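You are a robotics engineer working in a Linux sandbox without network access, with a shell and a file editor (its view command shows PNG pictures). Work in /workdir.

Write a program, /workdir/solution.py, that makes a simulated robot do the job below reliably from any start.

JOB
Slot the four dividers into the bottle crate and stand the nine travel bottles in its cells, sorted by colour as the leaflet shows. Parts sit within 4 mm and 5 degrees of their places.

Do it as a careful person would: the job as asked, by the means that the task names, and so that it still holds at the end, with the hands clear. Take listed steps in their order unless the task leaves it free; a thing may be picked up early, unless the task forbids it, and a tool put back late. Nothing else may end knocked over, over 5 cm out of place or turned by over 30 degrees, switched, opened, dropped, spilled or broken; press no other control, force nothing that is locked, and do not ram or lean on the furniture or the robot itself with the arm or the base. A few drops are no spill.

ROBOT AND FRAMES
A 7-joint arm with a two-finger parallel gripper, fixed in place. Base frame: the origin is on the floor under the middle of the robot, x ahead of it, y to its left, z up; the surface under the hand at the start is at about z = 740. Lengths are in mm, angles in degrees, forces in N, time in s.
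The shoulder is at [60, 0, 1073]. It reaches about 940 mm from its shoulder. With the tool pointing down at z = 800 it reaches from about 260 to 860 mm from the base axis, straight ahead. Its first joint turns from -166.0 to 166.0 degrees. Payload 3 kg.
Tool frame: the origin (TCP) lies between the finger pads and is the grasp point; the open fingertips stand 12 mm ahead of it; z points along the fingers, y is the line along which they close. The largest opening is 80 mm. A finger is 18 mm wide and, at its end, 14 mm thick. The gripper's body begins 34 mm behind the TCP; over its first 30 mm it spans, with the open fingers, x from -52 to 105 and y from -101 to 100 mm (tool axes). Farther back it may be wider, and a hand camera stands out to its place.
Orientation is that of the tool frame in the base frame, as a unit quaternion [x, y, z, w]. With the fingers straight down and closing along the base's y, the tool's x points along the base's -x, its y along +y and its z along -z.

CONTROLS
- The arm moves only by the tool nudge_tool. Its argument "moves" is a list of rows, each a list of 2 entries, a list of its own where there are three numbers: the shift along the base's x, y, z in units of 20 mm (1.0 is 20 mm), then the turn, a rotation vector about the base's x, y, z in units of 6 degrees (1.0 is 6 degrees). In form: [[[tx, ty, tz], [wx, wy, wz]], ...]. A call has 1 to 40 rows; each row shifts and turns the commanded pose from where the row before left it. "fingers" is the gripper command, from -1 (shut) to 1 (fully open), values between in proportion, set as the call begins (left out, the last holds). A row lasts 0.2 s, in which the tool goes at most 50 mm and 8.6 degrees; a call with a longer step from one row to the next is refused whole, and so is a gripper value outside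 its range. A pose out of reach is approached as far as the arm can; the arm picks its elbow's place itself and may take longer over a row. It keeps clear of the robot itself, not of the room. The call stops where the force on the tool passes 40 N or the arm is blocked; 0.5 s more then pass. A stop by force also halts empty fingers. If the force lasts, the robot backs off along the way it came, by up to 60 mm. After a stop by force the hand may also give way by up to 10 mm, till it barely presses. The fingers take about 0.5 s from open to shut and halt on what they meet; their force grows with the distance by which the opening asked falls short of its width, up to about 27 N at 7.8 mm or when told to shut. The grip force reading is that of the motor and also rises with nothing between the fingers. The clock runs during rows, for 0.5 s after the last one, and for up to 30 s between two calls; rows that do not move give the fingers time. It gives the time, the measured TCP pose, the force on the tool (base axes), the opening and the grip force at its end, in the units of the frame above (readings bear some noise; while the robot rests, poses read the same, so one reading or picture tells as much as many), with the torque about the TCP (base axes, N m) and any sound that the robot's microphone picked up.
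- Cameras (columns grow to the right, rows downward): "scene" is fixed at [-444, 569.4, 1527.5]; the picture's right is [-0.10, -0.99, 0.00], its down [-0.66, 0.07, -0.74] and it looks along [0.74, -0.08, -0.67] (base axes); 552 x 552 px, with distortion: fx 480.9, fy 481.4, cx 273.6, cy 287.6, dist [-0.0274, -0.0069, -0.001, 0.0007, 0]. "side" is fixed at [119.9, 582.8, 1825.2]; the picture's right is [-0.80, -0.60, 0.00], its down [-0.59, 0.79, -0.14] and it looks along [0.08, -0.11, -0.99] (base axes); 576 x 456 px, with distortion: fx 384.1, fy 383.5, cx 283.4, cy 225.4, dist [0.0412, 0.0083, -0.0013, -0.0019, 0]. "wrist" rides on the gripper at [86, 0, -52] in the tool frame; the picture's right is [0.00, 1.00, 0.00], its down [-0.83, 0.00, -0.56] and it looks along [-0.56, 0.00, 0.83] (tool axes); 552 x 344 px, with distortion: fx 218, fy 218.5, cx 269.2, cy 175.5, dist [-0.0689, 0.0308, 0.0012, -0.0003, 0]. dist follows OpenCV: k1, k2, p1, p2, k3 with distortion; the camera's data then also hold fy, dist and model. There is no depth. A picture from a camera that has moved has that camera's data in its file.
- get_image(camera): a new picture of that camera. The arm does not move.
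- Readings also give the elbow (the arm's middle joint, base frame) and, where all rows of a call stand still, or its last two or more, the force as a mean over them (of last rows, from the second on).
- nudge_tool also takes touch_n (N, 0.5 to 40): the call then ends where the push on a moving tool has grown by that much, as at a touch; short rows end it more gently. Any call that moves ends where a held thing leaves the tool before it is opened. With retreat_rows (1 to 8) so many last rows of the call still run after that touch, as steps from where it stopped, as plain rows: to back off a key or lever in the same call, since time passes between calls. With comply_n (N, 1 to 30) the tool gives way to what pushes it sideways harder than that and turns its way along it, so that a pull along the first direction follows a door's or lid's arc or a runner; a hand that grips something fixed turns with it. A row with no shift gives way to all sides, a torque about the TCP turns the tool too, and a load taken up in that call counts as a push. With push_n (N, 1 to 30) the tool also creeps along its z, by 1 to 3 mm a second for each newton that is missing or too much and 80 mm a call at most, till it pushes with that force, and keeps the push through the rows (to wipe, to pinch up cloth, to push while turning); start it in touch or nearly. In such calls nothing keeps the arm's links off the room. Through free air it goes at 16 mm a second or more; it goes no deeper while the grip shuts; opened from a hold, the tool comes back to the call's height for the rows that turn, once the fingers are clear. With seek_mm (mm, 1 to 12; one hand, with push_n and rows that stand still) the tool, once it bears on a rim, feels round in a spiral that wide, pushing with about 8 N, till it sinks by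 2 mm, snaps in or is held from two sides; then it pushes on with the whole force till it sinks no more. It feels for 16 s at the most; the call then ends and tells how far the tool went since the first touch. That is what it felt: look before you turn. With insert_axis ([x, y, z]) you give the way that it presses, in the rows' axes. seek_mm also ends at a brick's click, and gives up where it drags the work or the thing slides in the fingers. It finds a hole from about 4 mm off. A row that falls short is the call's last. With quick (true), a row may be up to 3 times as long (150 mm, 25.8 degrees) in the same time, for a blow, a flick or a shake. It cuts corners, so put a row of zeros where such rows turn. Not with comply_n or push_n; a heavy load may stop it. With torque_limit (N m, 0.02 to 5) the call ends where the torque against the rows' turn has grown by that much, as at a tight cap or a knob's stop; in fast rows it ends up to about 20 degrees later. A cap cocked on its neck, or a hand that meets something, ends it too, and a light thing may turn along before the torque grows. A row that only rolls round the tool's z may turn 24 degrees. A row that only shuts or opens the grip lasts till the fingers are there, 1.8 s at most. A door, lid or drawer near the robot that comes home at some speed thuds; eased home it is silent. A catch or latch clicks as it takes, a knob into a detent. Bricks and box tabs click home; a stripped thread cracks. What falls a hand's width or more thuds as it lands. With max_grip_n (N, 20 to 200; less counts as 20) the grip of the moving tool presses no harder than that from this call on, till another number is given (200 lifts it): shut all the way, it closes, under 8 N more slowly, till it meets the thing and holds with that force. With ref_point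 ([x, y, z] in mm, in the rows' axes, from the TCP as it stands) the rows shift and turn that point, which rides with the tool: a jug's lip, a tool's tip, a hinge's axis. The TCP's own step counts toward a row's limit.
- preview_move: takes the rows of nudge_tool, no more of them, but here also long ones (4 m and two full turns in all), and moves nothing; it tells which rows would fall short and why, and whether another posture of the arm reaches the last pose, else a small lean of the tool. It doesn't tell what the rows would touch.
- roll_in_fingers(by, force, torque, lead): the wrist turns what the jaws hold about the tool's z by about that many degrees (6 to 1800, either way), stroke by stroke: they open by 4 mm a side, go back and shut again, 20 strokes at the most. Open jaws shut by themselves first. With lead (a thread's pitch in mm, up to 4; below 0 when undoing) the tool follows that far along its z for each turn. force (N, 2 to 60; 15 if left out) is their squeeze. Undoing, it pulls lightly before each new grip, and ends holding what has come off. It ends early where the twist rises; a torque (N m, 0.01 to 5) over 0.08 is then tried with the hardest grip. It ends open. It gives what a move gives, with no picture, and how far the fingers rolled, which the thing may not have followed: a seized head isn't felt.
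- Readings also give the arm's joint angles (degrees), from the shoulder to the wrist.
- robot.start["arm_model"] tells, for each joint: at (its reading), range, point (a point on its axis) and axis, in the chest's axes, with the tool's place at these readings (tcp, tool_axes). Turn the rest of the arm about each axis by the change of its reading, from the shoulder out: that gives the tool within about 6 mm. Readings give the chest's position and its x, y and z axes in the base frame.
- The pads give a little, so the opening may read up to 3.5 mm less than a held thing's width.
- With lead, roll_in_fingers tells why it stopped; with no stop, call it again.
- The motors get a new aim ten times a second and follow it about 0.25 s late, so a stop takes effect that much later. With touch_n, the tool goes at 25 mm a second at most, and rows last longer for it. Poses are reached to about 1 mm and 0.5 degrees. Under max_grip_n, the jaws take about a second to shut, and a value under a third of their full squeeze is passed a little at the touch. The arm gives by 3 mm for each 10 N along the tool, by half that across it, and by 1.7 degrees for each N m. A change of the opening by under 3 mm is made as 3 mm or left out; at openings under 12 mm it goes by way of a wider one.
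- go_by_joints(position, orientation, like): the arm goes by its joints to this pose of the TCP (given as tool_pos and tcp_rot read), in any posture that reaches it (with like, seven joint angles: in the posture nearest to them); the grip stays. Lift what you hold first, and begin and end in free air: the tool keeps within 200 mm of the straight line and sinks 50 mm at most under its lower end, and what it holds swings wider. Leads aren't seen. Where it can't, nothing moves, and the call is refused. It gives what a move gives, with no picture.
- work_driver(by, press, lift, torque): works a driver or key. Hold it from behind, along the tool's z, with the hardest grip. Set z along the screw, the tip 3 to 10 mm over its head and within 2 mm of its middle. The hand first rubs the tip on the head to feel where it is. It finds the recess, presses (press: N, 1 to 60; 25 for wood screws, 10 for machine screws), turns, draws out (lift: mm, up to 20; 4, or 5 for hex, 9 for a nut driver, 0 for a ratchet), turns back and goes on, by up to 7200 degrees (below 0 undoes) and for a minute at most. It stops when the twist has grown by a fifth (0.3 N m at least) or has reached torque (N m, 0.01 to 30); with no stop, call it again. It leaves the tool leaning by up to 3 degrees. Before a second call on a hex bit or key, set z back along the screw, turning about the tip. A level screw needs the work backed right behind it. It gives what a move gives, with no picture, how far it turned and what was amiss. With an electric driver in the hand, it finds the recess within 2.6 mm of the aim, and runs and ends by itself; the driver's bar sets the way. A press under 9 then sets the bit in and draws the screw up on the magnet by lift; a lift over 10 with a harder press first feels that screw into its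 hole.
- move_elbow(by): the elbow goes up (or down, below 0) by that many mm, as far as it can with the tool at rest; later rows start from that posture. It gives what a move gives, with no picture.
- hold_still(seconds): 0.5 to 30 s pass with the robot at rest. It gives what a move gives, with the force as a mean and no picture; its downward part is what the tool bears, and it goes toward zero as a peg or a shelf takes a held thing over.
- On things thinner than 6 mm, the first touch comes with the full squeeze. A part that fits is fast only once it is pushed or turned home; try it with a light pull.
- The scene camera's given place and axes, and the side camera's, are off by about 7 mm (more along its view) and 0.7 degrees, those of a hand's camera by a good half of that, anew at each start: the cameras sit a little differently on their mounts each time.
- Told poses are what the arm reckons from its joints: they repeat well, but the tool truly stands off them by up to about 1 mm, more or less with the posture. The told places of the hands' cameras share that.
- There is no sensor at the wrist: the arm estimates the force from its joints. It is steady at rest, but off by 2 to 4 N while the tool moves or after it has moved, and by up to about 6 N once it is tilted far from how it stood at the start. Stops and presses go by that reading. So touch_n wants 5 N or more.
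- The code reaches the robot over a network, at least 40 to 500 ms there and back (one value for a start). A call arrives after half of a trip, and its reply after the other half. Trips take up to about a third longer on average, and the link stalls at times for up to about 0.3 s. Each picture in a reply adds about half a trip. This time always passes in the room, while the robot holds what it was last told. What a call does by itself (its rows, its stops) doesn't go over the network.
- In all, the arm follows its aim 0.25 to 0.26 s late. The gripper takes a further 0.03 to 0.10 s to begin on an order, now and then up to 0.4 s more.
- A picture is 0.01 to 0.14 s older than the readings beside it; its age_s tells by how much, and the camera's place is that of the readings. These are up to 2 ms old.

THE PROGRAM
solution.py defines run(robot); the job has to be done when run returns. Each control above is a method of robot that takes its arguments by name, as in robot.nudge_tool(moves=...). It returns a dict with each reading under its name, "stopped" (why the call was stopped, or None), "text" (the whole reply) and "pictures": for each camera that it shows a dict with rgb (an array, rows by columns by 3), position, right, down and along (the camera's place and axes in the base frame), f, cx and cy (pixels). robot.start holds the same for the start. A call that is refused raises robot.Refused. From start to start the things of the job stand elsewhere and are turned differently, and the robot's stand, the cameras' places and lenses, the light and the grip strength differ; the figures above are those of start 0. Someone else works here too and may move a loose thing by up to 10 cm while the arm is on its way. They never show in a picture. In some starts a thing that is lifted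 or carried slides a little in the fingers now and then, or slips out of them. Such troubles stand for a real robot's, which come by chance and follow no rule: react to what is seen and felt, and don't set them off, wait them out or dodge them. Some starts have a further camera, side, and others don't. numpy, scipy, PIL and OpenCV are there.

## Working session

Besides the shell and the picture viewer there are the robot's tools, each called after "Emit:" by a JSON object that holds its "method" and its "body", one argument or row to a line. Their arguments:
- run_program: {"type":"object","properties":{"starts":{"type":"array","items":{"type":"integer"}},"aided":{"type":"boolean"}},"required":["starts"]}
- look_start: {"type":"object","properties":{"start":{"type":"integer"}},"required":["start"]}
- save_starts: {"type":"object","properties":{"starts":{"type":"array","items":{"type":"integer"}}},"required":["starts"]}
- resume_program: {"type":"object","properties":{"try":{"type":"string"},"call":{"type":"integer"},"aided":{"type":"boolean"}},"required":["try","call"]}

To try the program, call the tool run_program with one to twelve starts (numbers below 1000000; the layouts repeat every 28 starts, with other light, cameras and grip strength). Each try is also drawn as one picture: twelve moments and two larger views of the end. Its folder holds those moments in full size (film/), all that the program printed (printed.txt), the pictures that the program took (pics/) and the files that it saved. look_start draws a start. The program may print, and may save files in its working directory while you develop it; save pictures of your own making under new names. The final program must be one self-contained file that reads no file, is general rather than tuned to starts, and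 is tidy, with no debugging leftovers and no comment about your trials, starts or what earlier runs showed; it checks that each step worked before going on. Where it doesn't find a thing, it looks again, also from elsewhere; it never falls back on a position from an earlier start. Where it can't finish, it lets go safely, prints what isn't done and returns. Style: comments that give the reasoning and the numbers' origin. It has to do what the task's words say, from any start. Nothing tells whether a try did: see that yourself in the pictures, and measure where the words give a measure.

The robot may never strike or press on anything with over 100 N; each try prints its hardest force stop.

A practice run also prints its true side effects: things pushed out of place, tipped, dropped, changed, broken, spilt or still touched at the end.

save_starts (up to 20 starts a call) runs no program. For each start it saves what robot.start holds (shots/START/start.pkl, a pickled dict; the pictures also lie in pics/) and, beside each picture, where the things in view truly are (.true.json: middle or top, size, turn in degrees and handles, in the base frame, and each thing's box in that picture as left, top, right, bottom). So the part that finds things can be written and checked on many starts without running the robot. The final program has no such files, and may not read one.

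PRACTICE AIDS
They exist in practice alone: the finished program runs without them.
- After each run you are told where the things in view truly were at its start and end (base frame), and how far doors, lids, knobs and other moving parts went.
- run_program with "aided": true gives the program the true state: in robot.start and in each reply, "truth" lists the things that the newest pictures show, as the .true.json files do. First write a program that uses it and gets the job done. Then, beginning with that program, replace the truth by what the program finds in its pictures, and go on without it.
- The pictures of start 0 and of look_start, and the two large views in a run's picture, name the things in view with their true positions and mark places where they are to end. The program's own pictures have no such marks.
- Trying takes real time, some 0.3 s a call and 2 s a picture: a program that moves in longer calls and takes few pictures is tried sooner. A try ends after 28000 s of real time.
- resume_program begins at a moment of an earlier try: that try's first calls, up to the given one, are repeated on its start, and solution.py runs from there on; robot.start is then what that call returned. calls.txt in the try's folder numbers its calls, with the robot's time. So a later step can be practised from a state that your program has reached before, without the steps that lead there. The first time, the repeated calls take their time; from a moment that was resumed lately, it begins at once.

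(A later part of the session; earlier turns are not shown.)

```bash
cd /workdir && cat src/00_head.py src/10_geom.py src/20_shapes.py src/30_view.py
```

```text
"""Slot the four dividers into the bottle crate and stand the nine bottles in its cells.

The program keeps a 3-D model of everything on the table and fits it to pictures of the
wrist camera. It looks again before every grip and after every step, and takes its next
step from what it has seen, so that moved, slipped and fallen things are dealt with in the
same way as those that lie about at the start.

Lengths are in mm, angles in degrees, forces in N. A pose is a 4 x 4 matrix in the base frame.
"""
import copy
import functools
import itertools
from collections import Counter, namedtuple

import cv2
import numpy as np
from scipy import ndimage
from scipy.spatial import ConvexHull
from scipy.spatial.transform import Rotation

# The leaflet: long dividers, short dividers, then one colour of bottle after the other,
# each in its column, from left to right as seen from the crate's labelled side.
DIVIDERS = ("long", "short")
COLOURS = ("pink", "teal", "orange")
# The places in the order of filling. A finger does not fit between two bottles, so a column's
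# middle cell comes last: until then it has room for a finger.
PLACES = [(kind, side) for kind in DIVIDERS for side in (1, -1)] + [(kind, row) for kind in COLOURS for row in (1, -1, 0)]

NOMINAL_TABLE = 740.0   # from the robot's description; measured anew on the crate


class Trouble(Exception):
    """A step did not go as planned; the program looks again and plans anew."""


# ---------------------------------------------------------------------------- poses

X, Y, Z = np.eye(3)
inverse = np.linalg.inv


def pose(position=(0, 0, 0), rotation=None):
    result = np.eye(4)
    result[:3, 3] = position
    if rotation is not None:
        result[:3, :3] = rotation
    return result


def shift(x=0.0, y=0.0, z=0.0):
    return pose((x, y, z))


def turn(axis, angle):
    return pose(rotation=Rotation.from_rotvec(np.radians(angle) * np.asarray(axis, float)).as_matrix())


def upright(x, y, z, yaw):
    return shift(x, y, z) @ turn(Z, yaw)


def apply(frame, points):
    return np.asarray(points, float) @ frame[:3, :3].T + frame[:3, 3]


def rotation_vector(frame):
    return Rotation.from_matrix(frame[:3, :3]).as_rotvec(degrees=True)


def step_pose(step):
    """The pose for six numbers: a shift and a rotation vector."""
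    return pose(step[:3], Rotation.from_rotvec(step[3:], degrees=True).as_matrix())


def step_between(start, end):
    """Shift and rotation vector from one pose to another, in the base's axes."""
    return np.r_[end[:3, 3] - start[:3, 3], rotation_vector(end @ inverse(start))]


def stepped(start, step):
    """The pose that is reached by such a step."""
    return shift(*(start[:3, 3] + step[:3])) @ step_pose(np.r_[0, 0, 0, step[3:]]) @ pose(rotation=start[:3, :3])


def gap_between(start, end):
    """Distance and angle between two poses."""
    step = step_between(start, end)
    return np.linalg.norm(step[:3]), np.linalg.norm(step[3:])


def heading(vector):
    return np.degrees(np.arctan2(vector[1], vector[0]))


def wrap(angle, period=360.0):
    return (angle + period / 2) % period - period / 2


def tilt_of(frame):
    """Angle between a frame's z and the vertical."""
    return np.degrees(np.arccos(np.clip(frame[2, 2], -1, 1)))


def unit(vectors):
    return vectors / np.maximum(np.linalg.norm(vectors, axis=-1, keepdims=True), 1e-9)


def lattice(*axes):
    """All combinations of the given values, one in each row."""
    return np.stack(np.meshgrid(*axes, indexing="ij"), -1).reshape(-1, len(axes)).astype(float)


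def pointing_down(position, yaw, lean=0.0):
    """A tool pose with the fingers down and the camera looking toward the heading `yaw`.

    At a lean of 34 the camera looks straight down; at 0 the fingers do.
    """
    return upright(*position, yaw) @ turn(Y, 180 + lean)


# ---------------------------------------------------------------------------- shapes

class Convex:
    """A convex solid, given by its corners."""

    def __init__(self, corners):
        self.corners = np.asarray(corners, float)
        planes = np.unique(ConvexHull(self.corners).equations.round(5), axis=0)
        self.normals, self.offsets = planes[:, :3], planes[:, 3]
        self.centre = self.corners.mean(0)
        self.radius = np.linalg.norm(self.corners - self.centre, axis=1).max()

    def distance(self, points):
        """Below 0 inside; outside never more than the true distance."""
        return (points @ self.normals.T + self.offsets).max(-1)

    def hides(self, eye, points, margin):
        """Whether the solid, grown by `margin`, lies between the eye and each point."""
        start = self.normals @ eye + self.offsets - margin
        rate = (points - eye) @ self.normals.T
        crossing = -start / np.where(np.abs(rate) < 1e-9, 1e-9, rate)
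        enter = np.where(rate < 0, crossing, 0).max(-1)
        leave = np.where(rate >= 0, crossing, 1).min(-1)
        return enter < leave

    def surface(self, spacing):
        """Points on all edges and faces, at most `spacing` apart."""
        points = []
        for a, b, c in self.corners[ConvexHull(self.corners).simplices]:
            n = int(max(np.linalg.norm(b - a), np.linalg.norm(c - a), np.linalg.norm(c - b)) / spacing) + 1
            weights = lattice(range(n + 1), range(n + 1)) / n
            points.append(a + weights[weights.sum(1) < 1.001] @ np.array([b - a, c - a]))
        points = np.vstack([self.corners] + points)
        return points[np.unique((points / (0.7 * spacing)).round(), axis=0, return_index=True)[1]]


@functools.lru_cache(maxsize=256)
def skin_of(parts):
    """Points on the surface of some convex parts, closer together on the small ones."""
    return np.vstack([part.surface(np.clip(part.radius / 7, 4, 25)) for part in parts])


def box(xs, ys, zs):
    return Convex(lattice(xs, ys, zs))


def both(half):
    return (-half, half)


def outline_of(corners, eye, spacing):
    """Points along a convex solid's outline as seen from the eye, and their directions.

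    The directions run so that the solid lies on their right in a picture.
    """
    along = unit(corners.mean(0) - eye)
    right = unit(np.cross(along, [0.31, 0.57, 0.76]))
    seen = (corners - eye) @ np.c_[right, np.cross(along, right), along]
    flat = (seen[:, :2] / np.maximum(seen[:, 2:], 1.0)).astype(np.float32)
    ring = corners[cv2.convexHull(1000 * flat, returnPoints=False).ravel()]
    return along_line(np.vstack([ring, ring[:1]]), spacing)


def along_line(line, spacing):
    """Evenly spaced points on a polyline, and its direction at each."""
    line = np.asarray(line, float)
    pieces = np.diff(line, axis=0)
    ends = np.r_[0, np.cumsum(np.linalg.norm(pieces, axis=1))]
    count = max(1, round(ends[-1] / spacing))
    at = (np.arange(count) + 0.5) * ends[-1] / count
    piece = np.clip(np.searchsorted(ends, at) - 1, 0, len(pieces) - 1)
    directions = unit(pieces[piece])
    return line[piece] + (at - ends[piece])[:, None] * directions, directions


class Thing:
    """Something in the room: convex parts in a frame of its own, and that frame's pose.

    `edges` gives what a camera at `eye` (in the thing's frame) should see of it, as a list of
    (points, directions, colour class on the right of the direction or None).
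    """

    parts = ()
    colour = None
    HAZE = 0.0      # by how much glare may make its outline seem to swell or shrink

    def __init__(self, frame):
        self.frame = frame

    @property
    def position(self):
        return self.frame[:3, 3]

    @property
    def stands(self):
        return tilt_of(self.frame) < 8

    @property
    def skin(self):
        return apply(self.frame, skin_of(self.parts))

    def at(self, frame):
        """A copy in another pose."""
        twin = copy.copy(self)
        twin.frame = frame
        return twin

    def distance(self, points):
        local = apply(inverse(self.frame), points)
        return np.min([part.distance(local) for part in self.parts], axis=0)

    def hides(self, eye, points, margin=0.0):
        back = inverse(self.frame)
        eye, points = apply(back, eye), apply(back, points)
        hidden = np.zeros(len(points), bool)
        rays = unit(points - eye)
        for part in self.parts:
            near = np.linalg.norm(np.cross(rays, part.centre - eye), axis=1) < part.radius + 2 * abs(margin)
            if near.any():
                hidden[near] |= part.hides(eye, points[near], margin)
        return hidden

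    def edges(self, eye, spacing):
        return [(*outline_of(self.parts[0].corners, eye, spacing), self.colour)]


class Table:
    """As much of the table top as was seen."""

    def __init__(self, points):
        self.height = NOMINAL_TABLE
        self.low, self.high = points[:, :2].min(0), points[:, :2].max(0)
        ring = points[ConvexHull(points[:, :2]).vertices, :2]
        self.outline = Convex([(x, y, z) for x, y in ring for z in both(1e4)])

    def inset(self, points):
        """How far inside the table's edge points lie, given by x and y."""
        return -self.outline.distance(np.c_[points[:, :2], np.zeros(len(points))])


class Board(Thing):
    """A parts board; its frame lies in the middle of its underside."""

    HALF, HEIGHT = 128.0, 8.0
    parts = (box(both(HALF), both(HALF), (0, HEIGHT)),)
    colour = "board"


class Leaflet(Thing):
    """The leaflet's stand; its frame lies in the middle of the sheet's foot, y to the back."""

    HALF, RUN, HEIGHT = 210.0, 150.0, 265.0
    SHEET = np.array([(-HALF, 0, 0), (HALF, 0, 0), (HALF, RUN, HEIGHT), (-HALF, RUN, HEIGHT)])
    parts = (Convex(np.vstack([SHEET, lattice(both(HALF + 3), (-5, 188), [0])])),)     # with its base plate
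    colour = "neutral"

    def edges(self, eye, spacing):
        return [(*outline_of(self.SHEET, eye, 2 * spacing), self.colour)]


class Crate(Thing):
    """The crate; its frame lies in the middle of its underside, with the label toward -y.

    All sizes were measured in pictures. The grooves lie half a pitch to either side of the
    middle, and the cells a whole pitch apart.
    """

    HALF_X, HALF_Y, HEIGHT, WALL, FLOOR = 100.8, 69.3, 54.0, 10.8, 9.0
    PITCH_X, PITCH_Y, GROOVE_WIDTH = 61.0, 40.0, 4.4
    OUTSIDE = box(both(HALF_X), both(HALF_Y), (0, HEIGHT))
    parts = (box((HALF_X - WALL, HALF_X), both(HALF_Y), (0, HEIGHT)),
             box((-HALF_X, WALL - HALF_X), both(HALF_Y), (0, HEIGHT)),
             box(both(HALF_X), (HALF_Y - WALL, HALF_Y), (0, HEIGHT)),
             box(both(HALF_X), (-HALF_Y, WALL - HALF_Y), (0, HEIGHT)),
             box(both(HALF_X), both(HALF_Y), (0, FLOOR)))
    colour = "wood"

    def edges(self, eye, spacing):
        points, directions = outline_of(self.OUTSIDE.corners, eye, spacing)
        # Contact shadows blur the foot, so only the rim and the upright corners count.
        result = [(points[points[:, 2] > 8], directions[points[:, 2] > 8], self.colour)]
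        walls = ((0, self.HALF_X, self.HALF_Y, self.PITCH_Y), (90, self.HALF_Y, self.HALF_X, self.PITCH_X))
        for (angle, out, side, pitch), back in itertools.product(walls, (0, 180)):
            wall = shift(z=self.HEIGHT) @ turn(Z, angle + back)
            face, end = out - self.WALL, side - self.WALL - 2
            near, far = (pitch - self.GROOVE_WIDTH) / 2, (pitch + self.GROOVE_WIDTH) / 2
            lines = [[(face, a, 0), (face, b, 0)] for a, b in ((-end, -far - 2), (2 - near, near - 2), (far + 2, end))]
            if apply(inverse(wall), eye)[0] > out + 15:
                lines.append([(out, 2 - side, 0), (out, side - 2, 0)])
            result += [(*along_line(apply(wall, line), spacing), None) for line in lines]
        return result

    def place(self, kind, index):
        """The pose in which a part belongs; see PLACES."""
        if kind == "long":
            return self.frame @ shift(0, index * self.PITCH_Y / 2, self.FLOOR + Divider.HEIGHT)
        if kind == "short":
            return self.frame @ upright(index * self.PITCH_X / 2, 0, self.FLOOR + Divider.HEIGHT, 90)
        column = COLOURS.index(kind) - 1
        return self.frame @ shift(column * self.PITCH_X, index * self.PITCH_Y, self.FLOOR + Bottle.HALF)


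class Divider(Thing):
    """A divider; its frame lies in the middle of its upper edge, x along it and z up."""

    HEIGHT, THICKNESS, CHAMFER = 70.0, 3.0, 2.0
    LENGTHS = {"long": 188.0, "short": 125.0}
    colour = "neutral"

    def __init__(self, frame, kind):
        super().__init__(frame)
        self.kind, self.half = kind, self.LENGTHS[kind] / 2
        self.name = kind + " divider"
        self.foot = lattice(both(self.half), [0], [-self.HEIGHT])
        ends = lattice(both(self.half), both(self.THICKNESS / 2), (self.CHAMFER - self.HEIGHT, -self.CHAMFER))
        rims = lattice(both(self.half - self.CHAMFER), both(self.THICKNESS / 2), (-self.HEIGHT, 0))
        self.parts = (Convex(np.vstack([ends, rims])),)


def oblong(scale, z, count=32):
    """A ring round a bottle: a superellipse of 52 x 30 mm, shrunk by `scale`."""
    angle = np.arange(count) * 2 * np.pi / count
    x, y = np.cos(angle), np.sin(angle)
    size = scale / (np.abs(x) ** 2.7 + np.abs(y) ** 2.7) ** (1 / 2.7)
    return np.c_[26 * x * size, 15 * y * size, np.full(count, z)]


class Bottle(Thing):
    """A bottle; its frame lies in its middle, x along its width and z toward the cap."""

    HALF, WIDTH, THICKNESS, SHOULDER = 66.5, 52.0, 30.0, 42.7
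    PROFILE = ((0.83, -HALF), (0.975, 4 - HALF), (0.975, SHOULDER), (0.945, 58.5), (0.87, 66.2))   # as seen
    HAZE = 0.8
    LABEL = (19.3, 11.5, -47.0, 27.0)    # x and y of its upright edges, its foot and its top
    SKIN = np.vstack([oblong(*ring) for ring in PROFILE])
    foot = lattice(both(20), [0], [-HALF])
    parts = (Convex(np.vstack([oblong(*ring, 16) for ring in ((1, -HALF), (1, HALF - 10), (0.9, HALF))])),)

    def __init__(self, frame, colour):
        super().__init__(frame)
        self.kind = self.colour = colour
        self.name = f"{colour} bottle"

    def edges(self, eye, spacing):
        points, directions = outline_of(self.SKIN, eye, spacing)
        body, cap = points[:, 2] < self.SHOULDER - 2, points[:, 2] > self.SHOULDER + 2
        result = [(points[cap], directions[cap], "neutral")]
        if self.colour == "orange":     # the others have no label that is paler than their body
            half, depth, foot, top = self.LABEL
            body &= (np.abs(points[:, 0]) > half + 1) | (points[:, 2] < foot - 3) | (points[:, 2] > top + 3)
            for x, y in lattice(both(half), both(depth)):
                if unit(eye[:2] - (x, y)) @ unit(np.array([x / 3, y])) > 0.1:
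                    result.append((*along_line([(x, y, foot), (x, y, top)][::1 if x * y > 0 else -1], spacing), self.colour))
        result.append((points[body], directions[body], self.colour))
        for ring, colour in ((self.PROFILE[2], self.colour), (self.PROFILE[-1], None)):
            ring = oblong(*ring)
            points, directions = along_line(np.vstack([ring, ring[:1]]), 0.7 * spacing)
            facing = np.sum(np.cross(directions, Z) * unit(eye - points), axis=1) > 0.2
            if colour or eye[2] > self.HALF + 15:
                result.append((points[facing], directions[facing], colour))
        return result


@functools.lru_cache(maxsize=None)
def finger_parts(opening):
    inner = opening / 2
    tip = lattice(both(9), (inner, inner + 14), (-7, 12))
    root = np.vstack([lattice(both(9), (inner + 7, inner + 15), [-7]),
                      lattice(both(10.5), (inner + 12, inner + 27), (-34, -22))])
    return tuple(Convex(corners * [1, side, 1]) for corners in (tip, root) for side in (-1, 1))


class Hand(Thing):
    """The gripper in the tool frame, as described and as measured in side views."""

    HOUSING = box(both(21), both(101), (-112, -34))
    REST = (box((-53, -21), both(22), (-84, -44)),       # the box on the housing's back
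            box((74, 108), both(16), (-82, -42)),        # the camera
            box((21, 80), both(8), (-100, -64)),         # its bracket
            box(both(45), both(45), (-260, -100)),       # the wrist
            box(both(45), (-90, -45), (-152, -108)))     # its handle

    def __init__(self, frame, opening, whole=True):
        """Unless `whole`, only the parts that the wrist camera can see."""
        super().__init__(frame)
        self.fingers = finger_parts(round(opening))
        self.parts = self.fingers + (self.HOUSING,) + (self.REST if whole else ())


# ---------------------------------------------------------------------------- pictures

CLASSES = COLOURS + ("table", "board", "wood", "tan", "neutral")


def ramp(values, zero, one):
    return np.clip((values - zero) / (one - zero), 0, 1)


class View:
    """A picture of the wrist camera, with its colour classes; `riders` are the hand and what it holds."""

    def __init__(self, picture, lens, riders):
        self.told = pose(picture["position"], np.c_[picture["right"], picture["down"], picture["along"]])
        self.lens, self.riders = lens, riders
        self.focal = np.array([picture["f"], picture.get("fy", picture["f"])])
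        self.middle = np.array([picture["cx"], picture["cy"]])
        self.distortion = np.asarray(picture.get("dist", np.zeros(5)), float)
        rgb = picture["rgb"].astype(np.float32)
        self.size = np.array(rgb.shape[1::-1])
        self.rgb = cv2.GaussianBlur(rgb, (0, 0), 0.7)
        self.classes = self.classify(np.log(cv2.GaussianBlur(rgb, (0, 0), 1.0) + 4))
        self.masked = None

    def classify(self, logs):
        """For each colour class a map from 0 to 1.

        Ratios of red and blue to green hardly change in a shadow. They are taken relative to
        the green table top, which cancels the colour cast. The bounds lie midway between
        the clusters that the things form in that plane.
        """
        red, blue = logs[..., 0] - logs[..., 1], logs[..., 2] - logs[..., 1]
        greenish = (red < -0.04) & (red > -0.3) & (blue < 0) & (blue > -0.33) & (logs[..., 1] > 4.3)
        if self.lens.table_colour:
            reference = self.lens.table_colour
        elif greenish.any():
            reference = tuple(np.median(plane[greenish]) for plane in (red, blue))
        else:
            reference = (-0.15, -0.15)
        if greenish.mean() > 0.1:
            self.lens.table_colour = reference
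        red, blue = red - reference[0], blue - reference[1]
        bright = ramp(logs[..., 0] - np.percentile(logs[..., 1], 75), -0.55, -0.35)   # unlike the crate's inside
        lit = ramp(logs.max(-1), 3.0, 3.5)
        warm = ramp(red, 0.31, 0.38) * ramp(blue + 0.25 * red, 0.08, -0.02)
        pale = ramp(red, 0.06, 0.12) * ramp(red, 0.38, 0.31)
        tint = red - blue
        return {"table": ramp(red, -0.14, -0.08) * ramp(red, 0.12, 0.06) * ramp(blue, 0.14, 0.08) * lit,
                "teal": ramp(red, -0.10, -0.20) * lit,
                "pink": ramp(red, 0.36, 0.48) * ramp(blue + 0.25 * red, 0.02, 0.12) * lit,
                "orange": warm * ramp(tint, 0.75, 0.95) * bright,
                "wood": warm,
                "tan": warm,
                "board": pale * ramp(tint, 0.27, 0.35) * ramp(blue + 1.5 * red, 0.03, 0.13) * lit,
                "neutral": pale * ramp(tint, 0.35, 0.27) * lit}

    @property
    def frame(self):
        return self.told @ self.lens.correction

    @property
    def eye(self):
        return self.frame[:3, 3]

    def project(self, points):
        """Pixels for points of the base frame, and whether each lies in the picture."""
        seen = apply(inverse(self.frame), points)
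        flat = seen[..., :2] / np.maximum(seen[..., 2:], 1e-3)
        limit = 1.3 * np.linalg.norm(self.size / 2 / self.focal)
        ahead = np.linalg.norm(flat, axis=-1) < limit
        x, y = np.moveaxis(np.clip(flat, -limit, limit), -1, 0)
        k1, k2, p1, p2, k3 = self.distortion
        r2 = x * x + y * y
        radial = 1 + r2 * (k1 + r2 * (k2 + r2 * k3))
        bent = np.stack([x * radial + 2 * p1 * x * y + p2 * (r2 + 2 * x * x),
                         y * radial + p1 * (r2 + 2 * y * y) + 2 * p2 * x * y], -1)
        pixels = bent * self.focal + self.middle
        return pixels, ahead & np.all((pixels > 2) & (pixels < self.size - 3), axis=-1)

    def sees(self, points, things=(), margin=1.5):
        """Pixels for the points, and whether each is in the picture with nothing before it."""
        pixels, visible = self.project(points)
        eye = self.eye
        for thing in things:
            visible[visible] = ~thing.hides(eye, points[visible], margin)
        for rider in self.riders:
            visible[visible] = ~rider.hides(eye, points[visible], 2.0)
        return pixels, visible

    def covered_by(self, thing, parts):
        """The pixels that some convex parts of a thing cover."""
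        mask = np.zeros(self.size[::-1], np.uint8)
        for part in parts:
            pixels, _ = self.project(apply(thing.frame, skin_of((part,))))
            cv2.fillConvexPoly(mask, cv2.convexHull(pixels.round().astype(np.int32)), 1)
        return mask

    def set_apart(self, crate):
        """Leave as tan only the warm colours that the crate does not account for."""
        covered = cv2.dilate(self.covered_by(crate, [Crate.OUTSIDE]), np.ones((7, 7)))
        self.classes["tan"] = self.classes["wood"] * (1 - covered)

    def read(self, points, names):
        """Colour classes where distant points appear, and whether they do appear, clear of the hand."""
        if self.masked is None:
            covered = sum(self.covered_by(rider, rider.parts) for rider in self.riders)
            self.masked = cv2.dilate(covered, np.ones((13, 13))) > 0
        pixels, inside = self.project(points)
        column, row = np.moveaxis(np.clip(pixels + 0.5, 0, self.size - 1).astype(int), -1, 0)
        return np.array([self.classes[name][row, column] for name in names]), inside & ~self.masked[row, column]

    def find_edges(self, pixels, normals, reach, colour):
        """How far along its normal each edge lies from its pixel, and how clear it is (0 to 1).

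        `colour`, if given, is the class expected behind the edge and not in front of it.
        """
        offsets = np.arange(-reach - 2, reach + 2.1, 0.5)
        line = (pixels[:, None] + offsets[:, None] * normals[:, None]).astype(np.float32)
        sideways = (normals[:, None, ::-1] * [1.2, -1.2]).astype(np.float32)
        profile = sum(cv2.remap(self.rgb, line + k * sideways, None, cv2.INTER_CUBIC, borderMode=cv2.BORDER_REPLICATE)
                      for k in (-1, 0, 1)) / 3
        slope = np.linalg.norm(np.gradient(profile, 0.5, axis=1), axis=-1)
        clarity = slope / (profile.mean(-1) + 30)
        clarity = (clarity / (clarity + 0.06))[:, 4:-4]
        if colour:
            share = cv2.remap(self.classes[colour], line, None, cv2.INTER_LINEAR)
            clarity *= 0.35 + 0.65 * share[:, :-8] * (1 - share[:, 8:])
        before, here, after = slope[:, 3:-5], slope[:, 4:-4], slope[:, 5:-3]
        clarity *= (here >= before) & (here > after) & (here > 2.5)
        best = np.argmax(clarity * np.exp(-0.5 * (offsets[4:-4] / reach) ** 2), axis=1)
        pick = np.arange(len(best)), best
        vertex = 0.25 * (before - after)[pick] / np.minimum((before - 2 * here + after)[pick], -1e-6)
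        return offsets[4:-4][best] + np.clip(vertex, -0.25, 0.25), clarity[pick]


class Lens:
    """What is learnt about the wrist camera: its true place on its mount, and its colour cast."""

    def __init__(self):
        self.correction = np.eye(4)
        self.table_colour = None
```

```bash
cd /workdir && cat src/35_fit.py src/40_find.py
```

```text
# ---------------------------------------------------------------------------- fitting shapes to edges

# How far a fit may move a thing, as standard deviations along and about the thing's own axes.
NEARBY = (10, 10, 10, 8, 8, 15)
UPRIGHT = (10, 10, 4, 0.3, 0.3, 15)
SLIDING = (30, 30, 0.01, 0.001, 0.001, 20)
IN_RACK = (30, 30, 0.5, 3, 0.1, 20)     # a divider may lean by some 3 degrees between its rails
IN_PLACE = (3, 3, 4, 1.5, 1.5, 4)
IN_CELL = (3, 3, 0.3, 0.2, 0.2, 4)
# These count in the base's and in the tool's axes. Flat pads fix a part sideways; along them it can slide and swing.
RESTING = (10, 10, 1, 0.5, 0.5, 15)
GRIPPED = {Divider: (1.5, 0.8, 0.3, 0.1, 0.2, 0.3), Bottle: (1.5, 0.7, 0.3, 0.2, 0.2, 3)}
SLID = {Divider: (4, 0.8, 3, 0.1, 2, 0.3), Bottle: (3, 0.7, 3, 0.5, 1, 3)}


def match_edges(thing, view, others, reach):
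    """Pair the thing's visible edges with those in the picture, up to `reach` pixels away.

    Gives the points (base frame), how many pixels each moves across its edge for a mm along
    the base's axes, the pixels it is off, and the edges' clarity and colour class.
    """
    eye = view.eye
    spacing = np.clip(np.linalg.norm(thing.position - eye) / 50, 2.5, 8)
    groups = thing.edges(apply(inverse(thing.frame), eye), spacing)
    if reach > 5:   # from afar, edges with no colour to tell them by are too easily mixed up
        groups = [group for group in groups if group[2]]
    points = apply(thing.frame, np.vstack([group[0] for group in groups]))
    directions = np.vstack([group[1] for group in groups]) @ thing.frame[:3, :3].T
    colours = np.concatenate([np.full(len(group[0]), group[2] or "") for group in groups])
    # Points are drawn toward the eye a little, so that what touches the thing does not hide it.
    lifted = points + 3 * unit(eye - points)
    pixels, visible = view.sees(lifted, [other for other in others if other is not thing], 1.0)
    visible[visible] = ~thing.hides(eye, lifted[visible], -0.7)
    points, directions, pixels, colours = points[visible], directions[visible], pixels[visible], colours[visible]
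    rates = (view.project(points[:, None] + 0.1 * np.eye(3))[0] - pixels[:, None]) / 0.1
    normals = unit(np.einsum("ni,nij->nj", directions, rates))[:, ::-1] * [1, -1]
    off, clarity = np.zeros(len(points)), np.zeros(len(points))
    for colour in set(colours):
        same = colours == colour
        off[same], clarity[same] = view.find_edges(pixels[same], normals[same], reach, colour)
    return points, np.einsum("nij,nj->ni", rates, normals), off, clarity, colours


def influence(frame, points, rates):
    """How the pixels follow a small shift and turn along a frame's own axes."""
    lever = np.radians(np.cross(points - frame[:3, 3], rates))
    return np.c_[rates @ frame[:3, :3], lever @ frame[:3, :3]]


def edge_weights(off, clarity, reach):
    """Wrong pairings are many, so their pull falls off fast beyond a third of the reach."""
    return clarity / (1 + (off / max(0.5, reach / 3)) ** 2) ** 2


def fit(thing, views, others, freedom, reaches=(8, 5, 3, 2, 2), about=None):
    """Move the thing till its edges lie on those in the views; gives the share that then do.

    It is held to its pose as loosely as `freedom` says, along and about the axes of the frame `about` or its own.
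    """
    handle = about = thing.frame if about is None else about
    mount = inverse(about) @ thing.frame
    # Two more unknowns take up the haze of body and cap, which would else be taken for a change in distance.
    stiffness = np.diag(1 / np.square(np.r_[freedom, 1, 1]))
    step, share = np.zeros(8), 0.0
    for reach in reaches:
        matches = [match_edges(thing, view, others, reach) for view in views]
        points, rates, off, clarity, colours = (np.concatenate(column) for column in zip(*matches))
        if len(points) < 8:
            return 0.0
        haze = thing.HAZE * np.linalg.norm(rates, axis=1) + 0.3     # and 0.3 pixels of blur
        rows = np.c_[influence(handle, points, rates), haze * np.isin(colours, COLOURS), haze * (colours == "neutral")]
        strayed = inverse(about) @ handle
        strayed = np.r_[strayed[:3, 3], rotation_vector(strayed), 0, 0]
        step[:6] = 0
        for _ in range(4):
            weighted = rows.T * edge_weights(off - rows @ step, clarity, reach)
            step = np.linalg.solve(weighted @ rows + stiffness, weighted @ off - stiffness @ strayed)
        handle = handle @ step_pose(step[:6])
        thing.frame = handle @ mount
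        share = np.mean((np.abs(off - rows @ step) < 1.0) & (clarity > 0.1))
    return share


def calibrate(lens, crate, views, others):
    """Find the wrist camera's true place from views of the crate with the tool turned about.

    The unknowns are the camera's place on its mount (told to about 4 mm and 0.4 degrees), the
    crate's place on the level table, and a small error of the arm for each view.
    """
    spread = np.r_[[4] * 3, [0.5] * 3, 30, 30, 10, 0.001, 0.001, 20, ([0.3] * 3 + [0.03] * 3) * len(views)]
    for reach in (14, 10, 6, 4, 3, 2, 2):
        blocks, offs, clarities = [], [], []
        for index, view in enumerate(views):
            points, rates, off, clarity, _ = match_edges(crate, view, others, reach)
            block = np.zeros((len(points), len(spread)))
            block[:, :6] = block[:, 12 + 6 * index:18 + 6 * index] = -influence(view.frame, points, rates)
            block[:, 6:12] = influence(crate.frame, points, rates)
            blocks.append(block), offs.append(off), clarities.append(clarity)
        rows, off, clarity = np.vstack(blocks), np.concatenate(offs), np.concatenate(clarities)
        strayed = np.r_[lens.correction[:3, 3], rotation_vector(lens.correction), np.zeros(len(spread) - 6)]
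        step = np.zeros(len(spread))
        for _ in range(4):
            weighted = rows.T * 4 * edge_weights(off - rows @ step, clarity, reach)
            step = np.linalg.solve(weighted @ rows + np.diag(spread ** -2), weighted @ off - strayed / spread ** 2)
        lens.correction = lens.correction @ step_pose(step[:6])
        crate.frame = crate.frame @ step_pose(step[6:12])
    return np.mean((np.abs(off - rows @ step) < 1.0) & (clarity > 0.1))


# ---------------------------------------------------------------------------- finding things

def poll(views, points, names, screens=()):
    """For each colour class, the share of the views that show it where each point appears.

    A view has no say on a point that one of the `screens` hides from it. Points that few
    views see come out low in all classes.
    """
    total, count = np.zeros((len(names), len(points)), np.float32), np.zeros(len(points), np.float32)
    for view in views:
        classes, visible = view.read(points, names)
        for screen in screens:
            visible[visible] = ~screen.hides(view.eye, points[visible], -0.5)
        total += classes * visible
        count += visible
    return dict(zip(names, total / np.maximum(count + 0.3, 1.3)))


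class Plan:
    """A map of the table top and what is above it, on a square grid."""

    def __init__(self, low, high, cell):
        self.low, self.cell = np.asarray(low, float), cell
        self.xs, self.ys = (np.arange(a, b, cell) for a, b in zip(low, high))

    def poll(self, views, heights, names, screens=()):
        """Shares of colour classes, indexed by x, y and, for several heights, height."""
        shape = (len(self.xs), len(self.ys)) + np.shape(heights)
        shares = poll(views, lattice(self.xs, self.ys, np.atleast_1d(heights)), names, screens)
        return {name: share.reshape(shape) for name, share in shares.items()}

    def match(self, layers, reach, yaws, count=1, apart=50.0):
        """The best places for a pattern, as (score, x, y, yaw).

        Each layer is a map and a function of the pattern's own x and y that tells where that
        map counts; the score is the sum of the maps' means over those regions.
        """
        span = np.arange(-int(reach / self.cell), int(reach / self.cell) + 1) * self.cell
        dx, dy = np.meshgrid(span, span, indexing="ij")
        scores = []
        for yaw in np.radians(yaws):
            x, y = dx * np.cos(yaw) + dy * np.sin(yaw), dy * np.cos(yaw) - dx * np.sin(yaw)
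            kernels = [region(x, y).astype(np.float32) for _, region in layers]
            scores.append(sum(cv2.filter2D(layer, -1, kernel / kernel.sum(), borderType=cv2.BORDER_CONSTANT)
                              for (layer, _), kernel in zip(layers, kernels)))
        best, which = np.max(scores, axis=0), np.argmax(scores, axis=0)
        places = []
        for _ in range(count):
            i, j = np.unravel_index(best.argmax(), best.shape)
            places.append((best[i, j], self.xs[i], self.ys[j], yaws[which[i, j]]))
            best[np.hypot(self.xs[:, None] - self.xs[i], self.ys - self.ys[j]) < apart] = -np.inf
        return places


def band(half_x, half_y, inner, outer):
    """The region between two distances from a rectangle's outline, counted outward."""
    def region(x, y):
        distance = np.maximum(np.abs(x) - half_x, np.abs(y) - half_y)
        return (distance > inner) & (distance <= outer)
    return region


def find_table(views):
    plan = Plan((-1000, -1000), (1001, 1001), 20.0)
    green = ndimage.binary_opening(plan.poll(views, NOMINAL_TABLE, ["table"])["table"] > 0.5, np.ones((3, 3)))
    return Table(lattice(plan.xs, plan.ys)[green.ravel()]) if green.any() else None


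def find_crate(views, plan, table):
    """The crate: a wooden rim with no wood round it. Its labelled side is not told yet."""
    wood = plan.poll(views, table + Crate.HEIGHT, ["wood"])["wood"]
    size = Crate.HALF_X, Crate.HALF_Y
    (score, x, y, yaw), = plan.match([(wood, band(*size, -12, 0)), (-wood, band(*size, 6, 26))],
                                     160, np.arange(0, 180, 4))
    return Crate(upright(x, y, table, yaw)) if score > 0.2 else None


def face_label(crate, views, others):
    """Turn the crate's frame to its label; tells whether the label could be seen.

    The label has a bar for each column in the colour of its bottles, as the leaflet sorts them.
    """
    bars = lattice([-1, 0, 1], np.arange(-18, 19, 6), np.arange(26, 44, 2))
    points = np.c_[bars[:, 0] * Crate.PITCH_X + bars[:, 1], np.full(len(bars), -Crate.HALF_Y), bars[:, 2]]
    scores = []
    for frame in (crate.frame, crate.frame @ turn(Z, 180)):
        facing = [view for view in views if unit(apply(inverse(frame), view.eye) + Crate.HALF_Y * Y)[1] < -0.15]
        shares = poll(facing, apply(frame, points), COLOURS[:2], others)
        scores.append(shares["pink"][bars[:, 0] == -1].mean() + shares["teal"][bars[:, 0] == 0].mean())
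    if scores[1] > scores[0]:
        crate.frame = crate.frame @ turn(Z, 180)
    return max(scores) > 0.05 + 2 * min(scores)


def find_boards(views, plan, table):
    shares = plan.poll(views, table + Board.HEIGHT, ["board", "table"])
    contrast = shares["board"] - shares["table"]
    size = Board.HALF, Board.HALF
    places = plan.match([(contrast, band(*size, -40, 0)), (-contrast, band(*size, 0, 20))],
                        215, np.arange(0, 90, 3), count=2, apart=2 * Board.HALF)
    return [Board(upright(x, y, table, yaw)) for score, x, y, yaw in places if score > 0.6]


def find_leaflet(views, plan, table):
    """The leaflet: the foot of a pale sheet, with bare table before it and at its two ends."""
    shares = plan.poll(views, table, ["neutral", "table"])
    contrast = shares["neutral"] - shares["table"]
    half = Leaflet.HALF
    layers = [(contrast, lambda x, y: (np.abs(x) < half) & (y > 0) & (y < 25)),
              (-contrast, lambda x, y: (np.abs(x) < half) & (y < 0) & (y > -25)),
              (contrast / 2, lambda x, y: (np.abs(np.abs(x) - half + 15) < 15) & (y > 0) & (y < 25)),
              (-contrast / 2, lambda x, y: (np.abs(np.abs(x) - half - 15) < 15) & (y > 0) & (y < 25))]
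    (score, x, y, yaw), = plan.match(layers, half + 35, np.arange(0, 360, 3))
    return Leaflet(upright(x, y, table, yaw)) if score > 1.2 else None


def divider_quality(divider, views, others):
    """How well the views show grey all along the divider's upper part and none past its ends."""
    xs = np.r_[-divider.half - 12, np.linspace(8 - divider.half, divider.half - 8, 12), divider.half + 12]
    points = lattice(xs, [0], (-3, -12, -24))
    screens = [other for other in others if other is not divider]
    grey = poll(views, apply(divider.frame, points), ["neutral"], screens)["neutral"].reshape(len(xs), -1).mean(1)
    return grey[1:-1].reshape(6, 2).mean(1).min() - 0.7 * grey[[0, -1]].max()


def find_dividers(views, plan, table, wanted, others):
    """Dividers that stand in their racks: thin grey lines at the height of their upper edges."""
    top = table + Board.HEIGHT + Divider.HEIGHT
    grey = plan.poll(views, top - 4, ["neutral"], others)["neutral"]
    candidates = []
    for kind in DIVIDERS:
        half = Divider.LENGTHS[kind] / 2
        layers = [(grey, band(half, 0, -9, plan.cell * 0.6)),
                  (-0.6 * grey, band(half, 0, 7, 16)),
                  (-0.4 * grey, lambda x, y: (np.abs(np.abs(x) - half - 17) < 13) & (np.abs(y) < 3))]
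        for _, x, y, yaw in plan.match(layers, half + 32, np.arange(0, 180, 2), wanted[kind] and 6, apart=30):
            divider = Divider(upright(x, y, top, yaw), kind)
            share = fit(divider, views, others, IN_RACK, (6, 4, 3, 2))
            candidates.append((share * divider_quality(divider, views, others), divider))
    found = []
    for quality, divider in sorted(candidates, key=lambda entry: -entry[0]):
        middle = apply(divider.frame, lattice((-30, 0, 30), [0], [-20]))
        needed = sum(other.kind == divider.kind for other in found) < wanted[divider.kind]
        if quality > 0.12 and needed and all(other.distance(middle).min() > 10 for other in found + others):
            found.append(divider)
    return found


# Points just inside a bottle's body and cap, at which a guess of its pose is tested.
BODY_POINTS = np.vstack([oblong(0.75, z, 8) for z in np.linspace(-60, 36, 6)])
CAP_POINTS = np.vstack([oblong(0.75, z, 8) for z in (50, 62)])

# How much each colour class speaks for a body or a cap being where it is seen. Ground speaks
# against it, but less so where a bottle can look like it: teal at a glancing angle like the
# table, and the orange bottles' white label like a board.
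EVIDENCE = {"pink": {"pink": 1.2, "table": -1.5, "board": -1.5, "wood": -0.7},
            "teal": {"teal": 2.0, "table": -0.5, "board": -1.5, "wood": -0.7},
            "orange": {"orange": 1.5, "tan": 1.5, "wood": -0.5, "table": -1.5, "board": -0.7},
            "cap": {"neutral": 1.0, "table": -1.0, "board": -1.0, "wood": -1.0, "pink": -0.5, "teal": -0.5}}


def evidence(shares, name):
    return sum(weight * shares[seen] for seen, weight in EVIDENCE[name].items())


def bottle_evidence(bottle, views, others):
    """What speaks for a body of each colour, and for a cap, where the bottle is thought to be."""
    screens = [other for other in others if other is not bottle]
    trunk = bottle.at(bottle.frame @ shift(z=Bottle.SHOULDER - Bottle.HALF))   # it may hide its own cap
    body = poll(views, apply(bottle.frame, BODY_POINTS), CLASSES, screens)
    cap = poll(views, apply(bottle.frame, CAP_POINTS), CLASSES, screens + [trunk])
    return {name: evidence(cap if name == "cap" else body, name).mean() for name in EVIDENCE}


def bottle_quality(bottle, share, views, others):
    """From 0 to 1, given the share of its edges that fit.

    A cap takes on some colour from what is near it, so it only has to be no ground.
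    """
    seen = bottle_evidence(bottle, views, others)
    return share * np.sqrt(ramp(seen[bottle.colour], 0, 0.6)) * ramp(seen["cap"], -0.5, 0.1)


def is_borne(bottle, table, others):
    """Whether a bottle reaches down to the table or a board, or else lies on the crate."""
    skin = bottle.skin
    bearers = [other for other in others if isinstance(other, (Crate, Divider))]
    return (-6 < skin[:, 2].min() - table.height < Board.HEIGHT + 8
            or any(-6 < bearer.distance(skin).min() < 6 for bearer in bearers))


def best_bottle(views, guesses, colour, table, others, freedom=NEARBY):
    """Fit a bottle from the guessed poses in turn; gives the best one's quality and that bottle."""
    best = (0.0, None)
    for frame in guesses:
        bottle = Bottle(frame, colour)
        share = fit(bottle, views, others, freedom, (6, 4, 3, 2, 2))
        middle = apply(bottle.frame, lattice([0], [0], (-40, -20, 0, 20, 40)))
        if is_borne(bottle, table, others) and all(other.distance(middle).min() > 3 for other in others):
            best = max(best, (bottle_quality(bottle, share, views, others), bottle), key=lambda entry: entry[0])
        if best[0] > 0.8:
            break
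    return best


def find_standing_bottles(views, table, wanted, others):
    """Bottles that stand on the table, on a board or in the crate, found by their white caps."""
    plan, middle = Plan(table.low, table.high, 4.0), table.height + Board.HEIGHT / 2 + Bottle.HALF
    caps = evidence(plan.poll(views, middle + Bottle.HALF - 10, CLASSES, others), "cap")
    layers = [(caps, band(21, 11, -30, 0)), (-0.5 * caps, band(26, 15, 6, 22))]
    found = []
    for score, x, y, yaw in plan.match(layers, 60, np.arange(0, 180, 15), count=18, apart=30):
        guess = Bottle(upright(x, y, middle, yaw), None)
        seen = bottle_evidence(guess, views, others + found)
        colour = max(COLOURS, key=seen.get)
        if score > 0.5 and seen[colour] > 0 and sum(other.colour == colour for other in found) < wanted[colour]:
            guesses = [guess.frame @ turn(Z, angle) for angle in (0, 60, 120)]
            quality, bottle = best_bottle(views, guesses, colour, table, others + found, UPRIGHT)
            if quality > 0.3:
                found.append(bottle)
    return found


def fallen_attitudes():
    """The ways a bottle can lean or lie, on a side or on an edge, with its foot at height 0."""
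    frames = [turn(Z, yaw) @ turn(Y, tilt) @ turn(Z, roll)
              for yaw in range(0, 360, 12) for tilt in (25, 45, 65, 90) for roll in (0, 90)]
    return [shift(z=-apply(frame, Bottle.SKIN)[:, 2].min()) @ frame for frame in frames]


def guess_fallen_bottle(views, spot, colour, others):
    """The likeliest poses, a few, of a bottle that rests on a level near the spot and lies over it."""
    cell = 5.0
    plan, heights = Plan(spot[:2] - 125, spot[:2] + 126, cell), spot[2] + np.arange(0, 155, cell)
    shares = plan.poll(views, heights, CLASSES, others)
    volumes = evidence(shares, colour), evidence(shares, "cap")
    points = lattice(plan.xs, plan.ys, heights)
    for thing in others:
        taken = thing.distance(points).reshape(volumes[0].shape) < 0
        volumes[0][taken] = volumes[1][taken] = -1
    places = spot + lattice(np.arange(-50, 51, cell), np.arange(-50, 51, cell), (0, 2 * cell))
    guesses = []
    for attitude in fallen_attitudes():
        score = 0
        for volume, probes, weight in zip(volumes, (BODY_POINTS, CAP_POINTS), (0.7, 0.3)):
            cells = ((places[:, None] + apply(attitude, probes) - points[0]) / cell).round().astype(int)
            score = score + weight * volume[tuple(np.moveaxis(cells, -1, 0))].mean(1)
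        guesses.append((score.max(), shift(*places[score.argmax()]) @ attitude))
    guesses.sort(key=lambda guess: -guess[0])
    chosen = []
    for score, frame in guesses:
        unlike = all(frame[:3, 2] @ other[:3, 2] < 0.9 or abs(frame[:3, 0] @ other[:3, 0]) < 0.7 for other in chosen)
        if score > max(0.15, guesses[0][0] - 0.2) and unlike and len(chosen) < 4:
            chosen.append(frame)
    return chosen


def find_fallen_bottles(views, table, colour, count, others):
    """Bottles that lie or lean. Places where all views agree on their colour are tried, the clearest first."""
    plan = Plan(table.low - 20, table.high + 20, 10.0)
    columns, heights = lattice(plan.xs, plan.ys), table.height + np.arange(15, 125, 15)
    heat = np.clip(evidence(plan.poll(views, heights, CLASSES, others), colour), 0, None)
    heat = ndimage.gaussian_filter(heat, (1.2, 1.2, 0.7)).reshape(len(columns), -1)
    heat[table.inset(columns) < -30] = 0
    found = []
    for _ in range(count + 3):
        if heat.max() < 0.08 or len(found) == count:
            break
        column, level = np.unravel_index(heat.argmax(), heat.shape)
        high = heights[level] > table.height + Divider.HEIGHT    # then it may lie on top of the dividers
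        floors = table.height + np.array([0, Crate.FLOOR + Divider.HEIGHT - 5][:1 + high])
        around = others + found
        guesses = [guess for floor in floors
                   for guess in guess_fallen_bottle(views, np.r_[columns[column], floor], colour, around)]
        quality, bottle = best_bottle(views, guesses, colour, table, around)
        if bottle:      # poses moved by a cap's length, or turned end for end, are easily mixed up
            guesses = [bottle.frame @ turn(X, flip) @ shift(z=along) for flip in (0, 180) for along in (0, -20, -10, 20)]
            quality, bottle = best_bottle(views, guesses, colour, table, around)
        tried = columns[[column]]
        if quality > 0.4:
            found.append(bottle)
            tried = apply(bottle.frame, BODY_POINTS)[:, :2]
        heat[np.linalg.norm(columns[:, None] - tried, axis=-1).min(1) < 30] = 0
    return found
```

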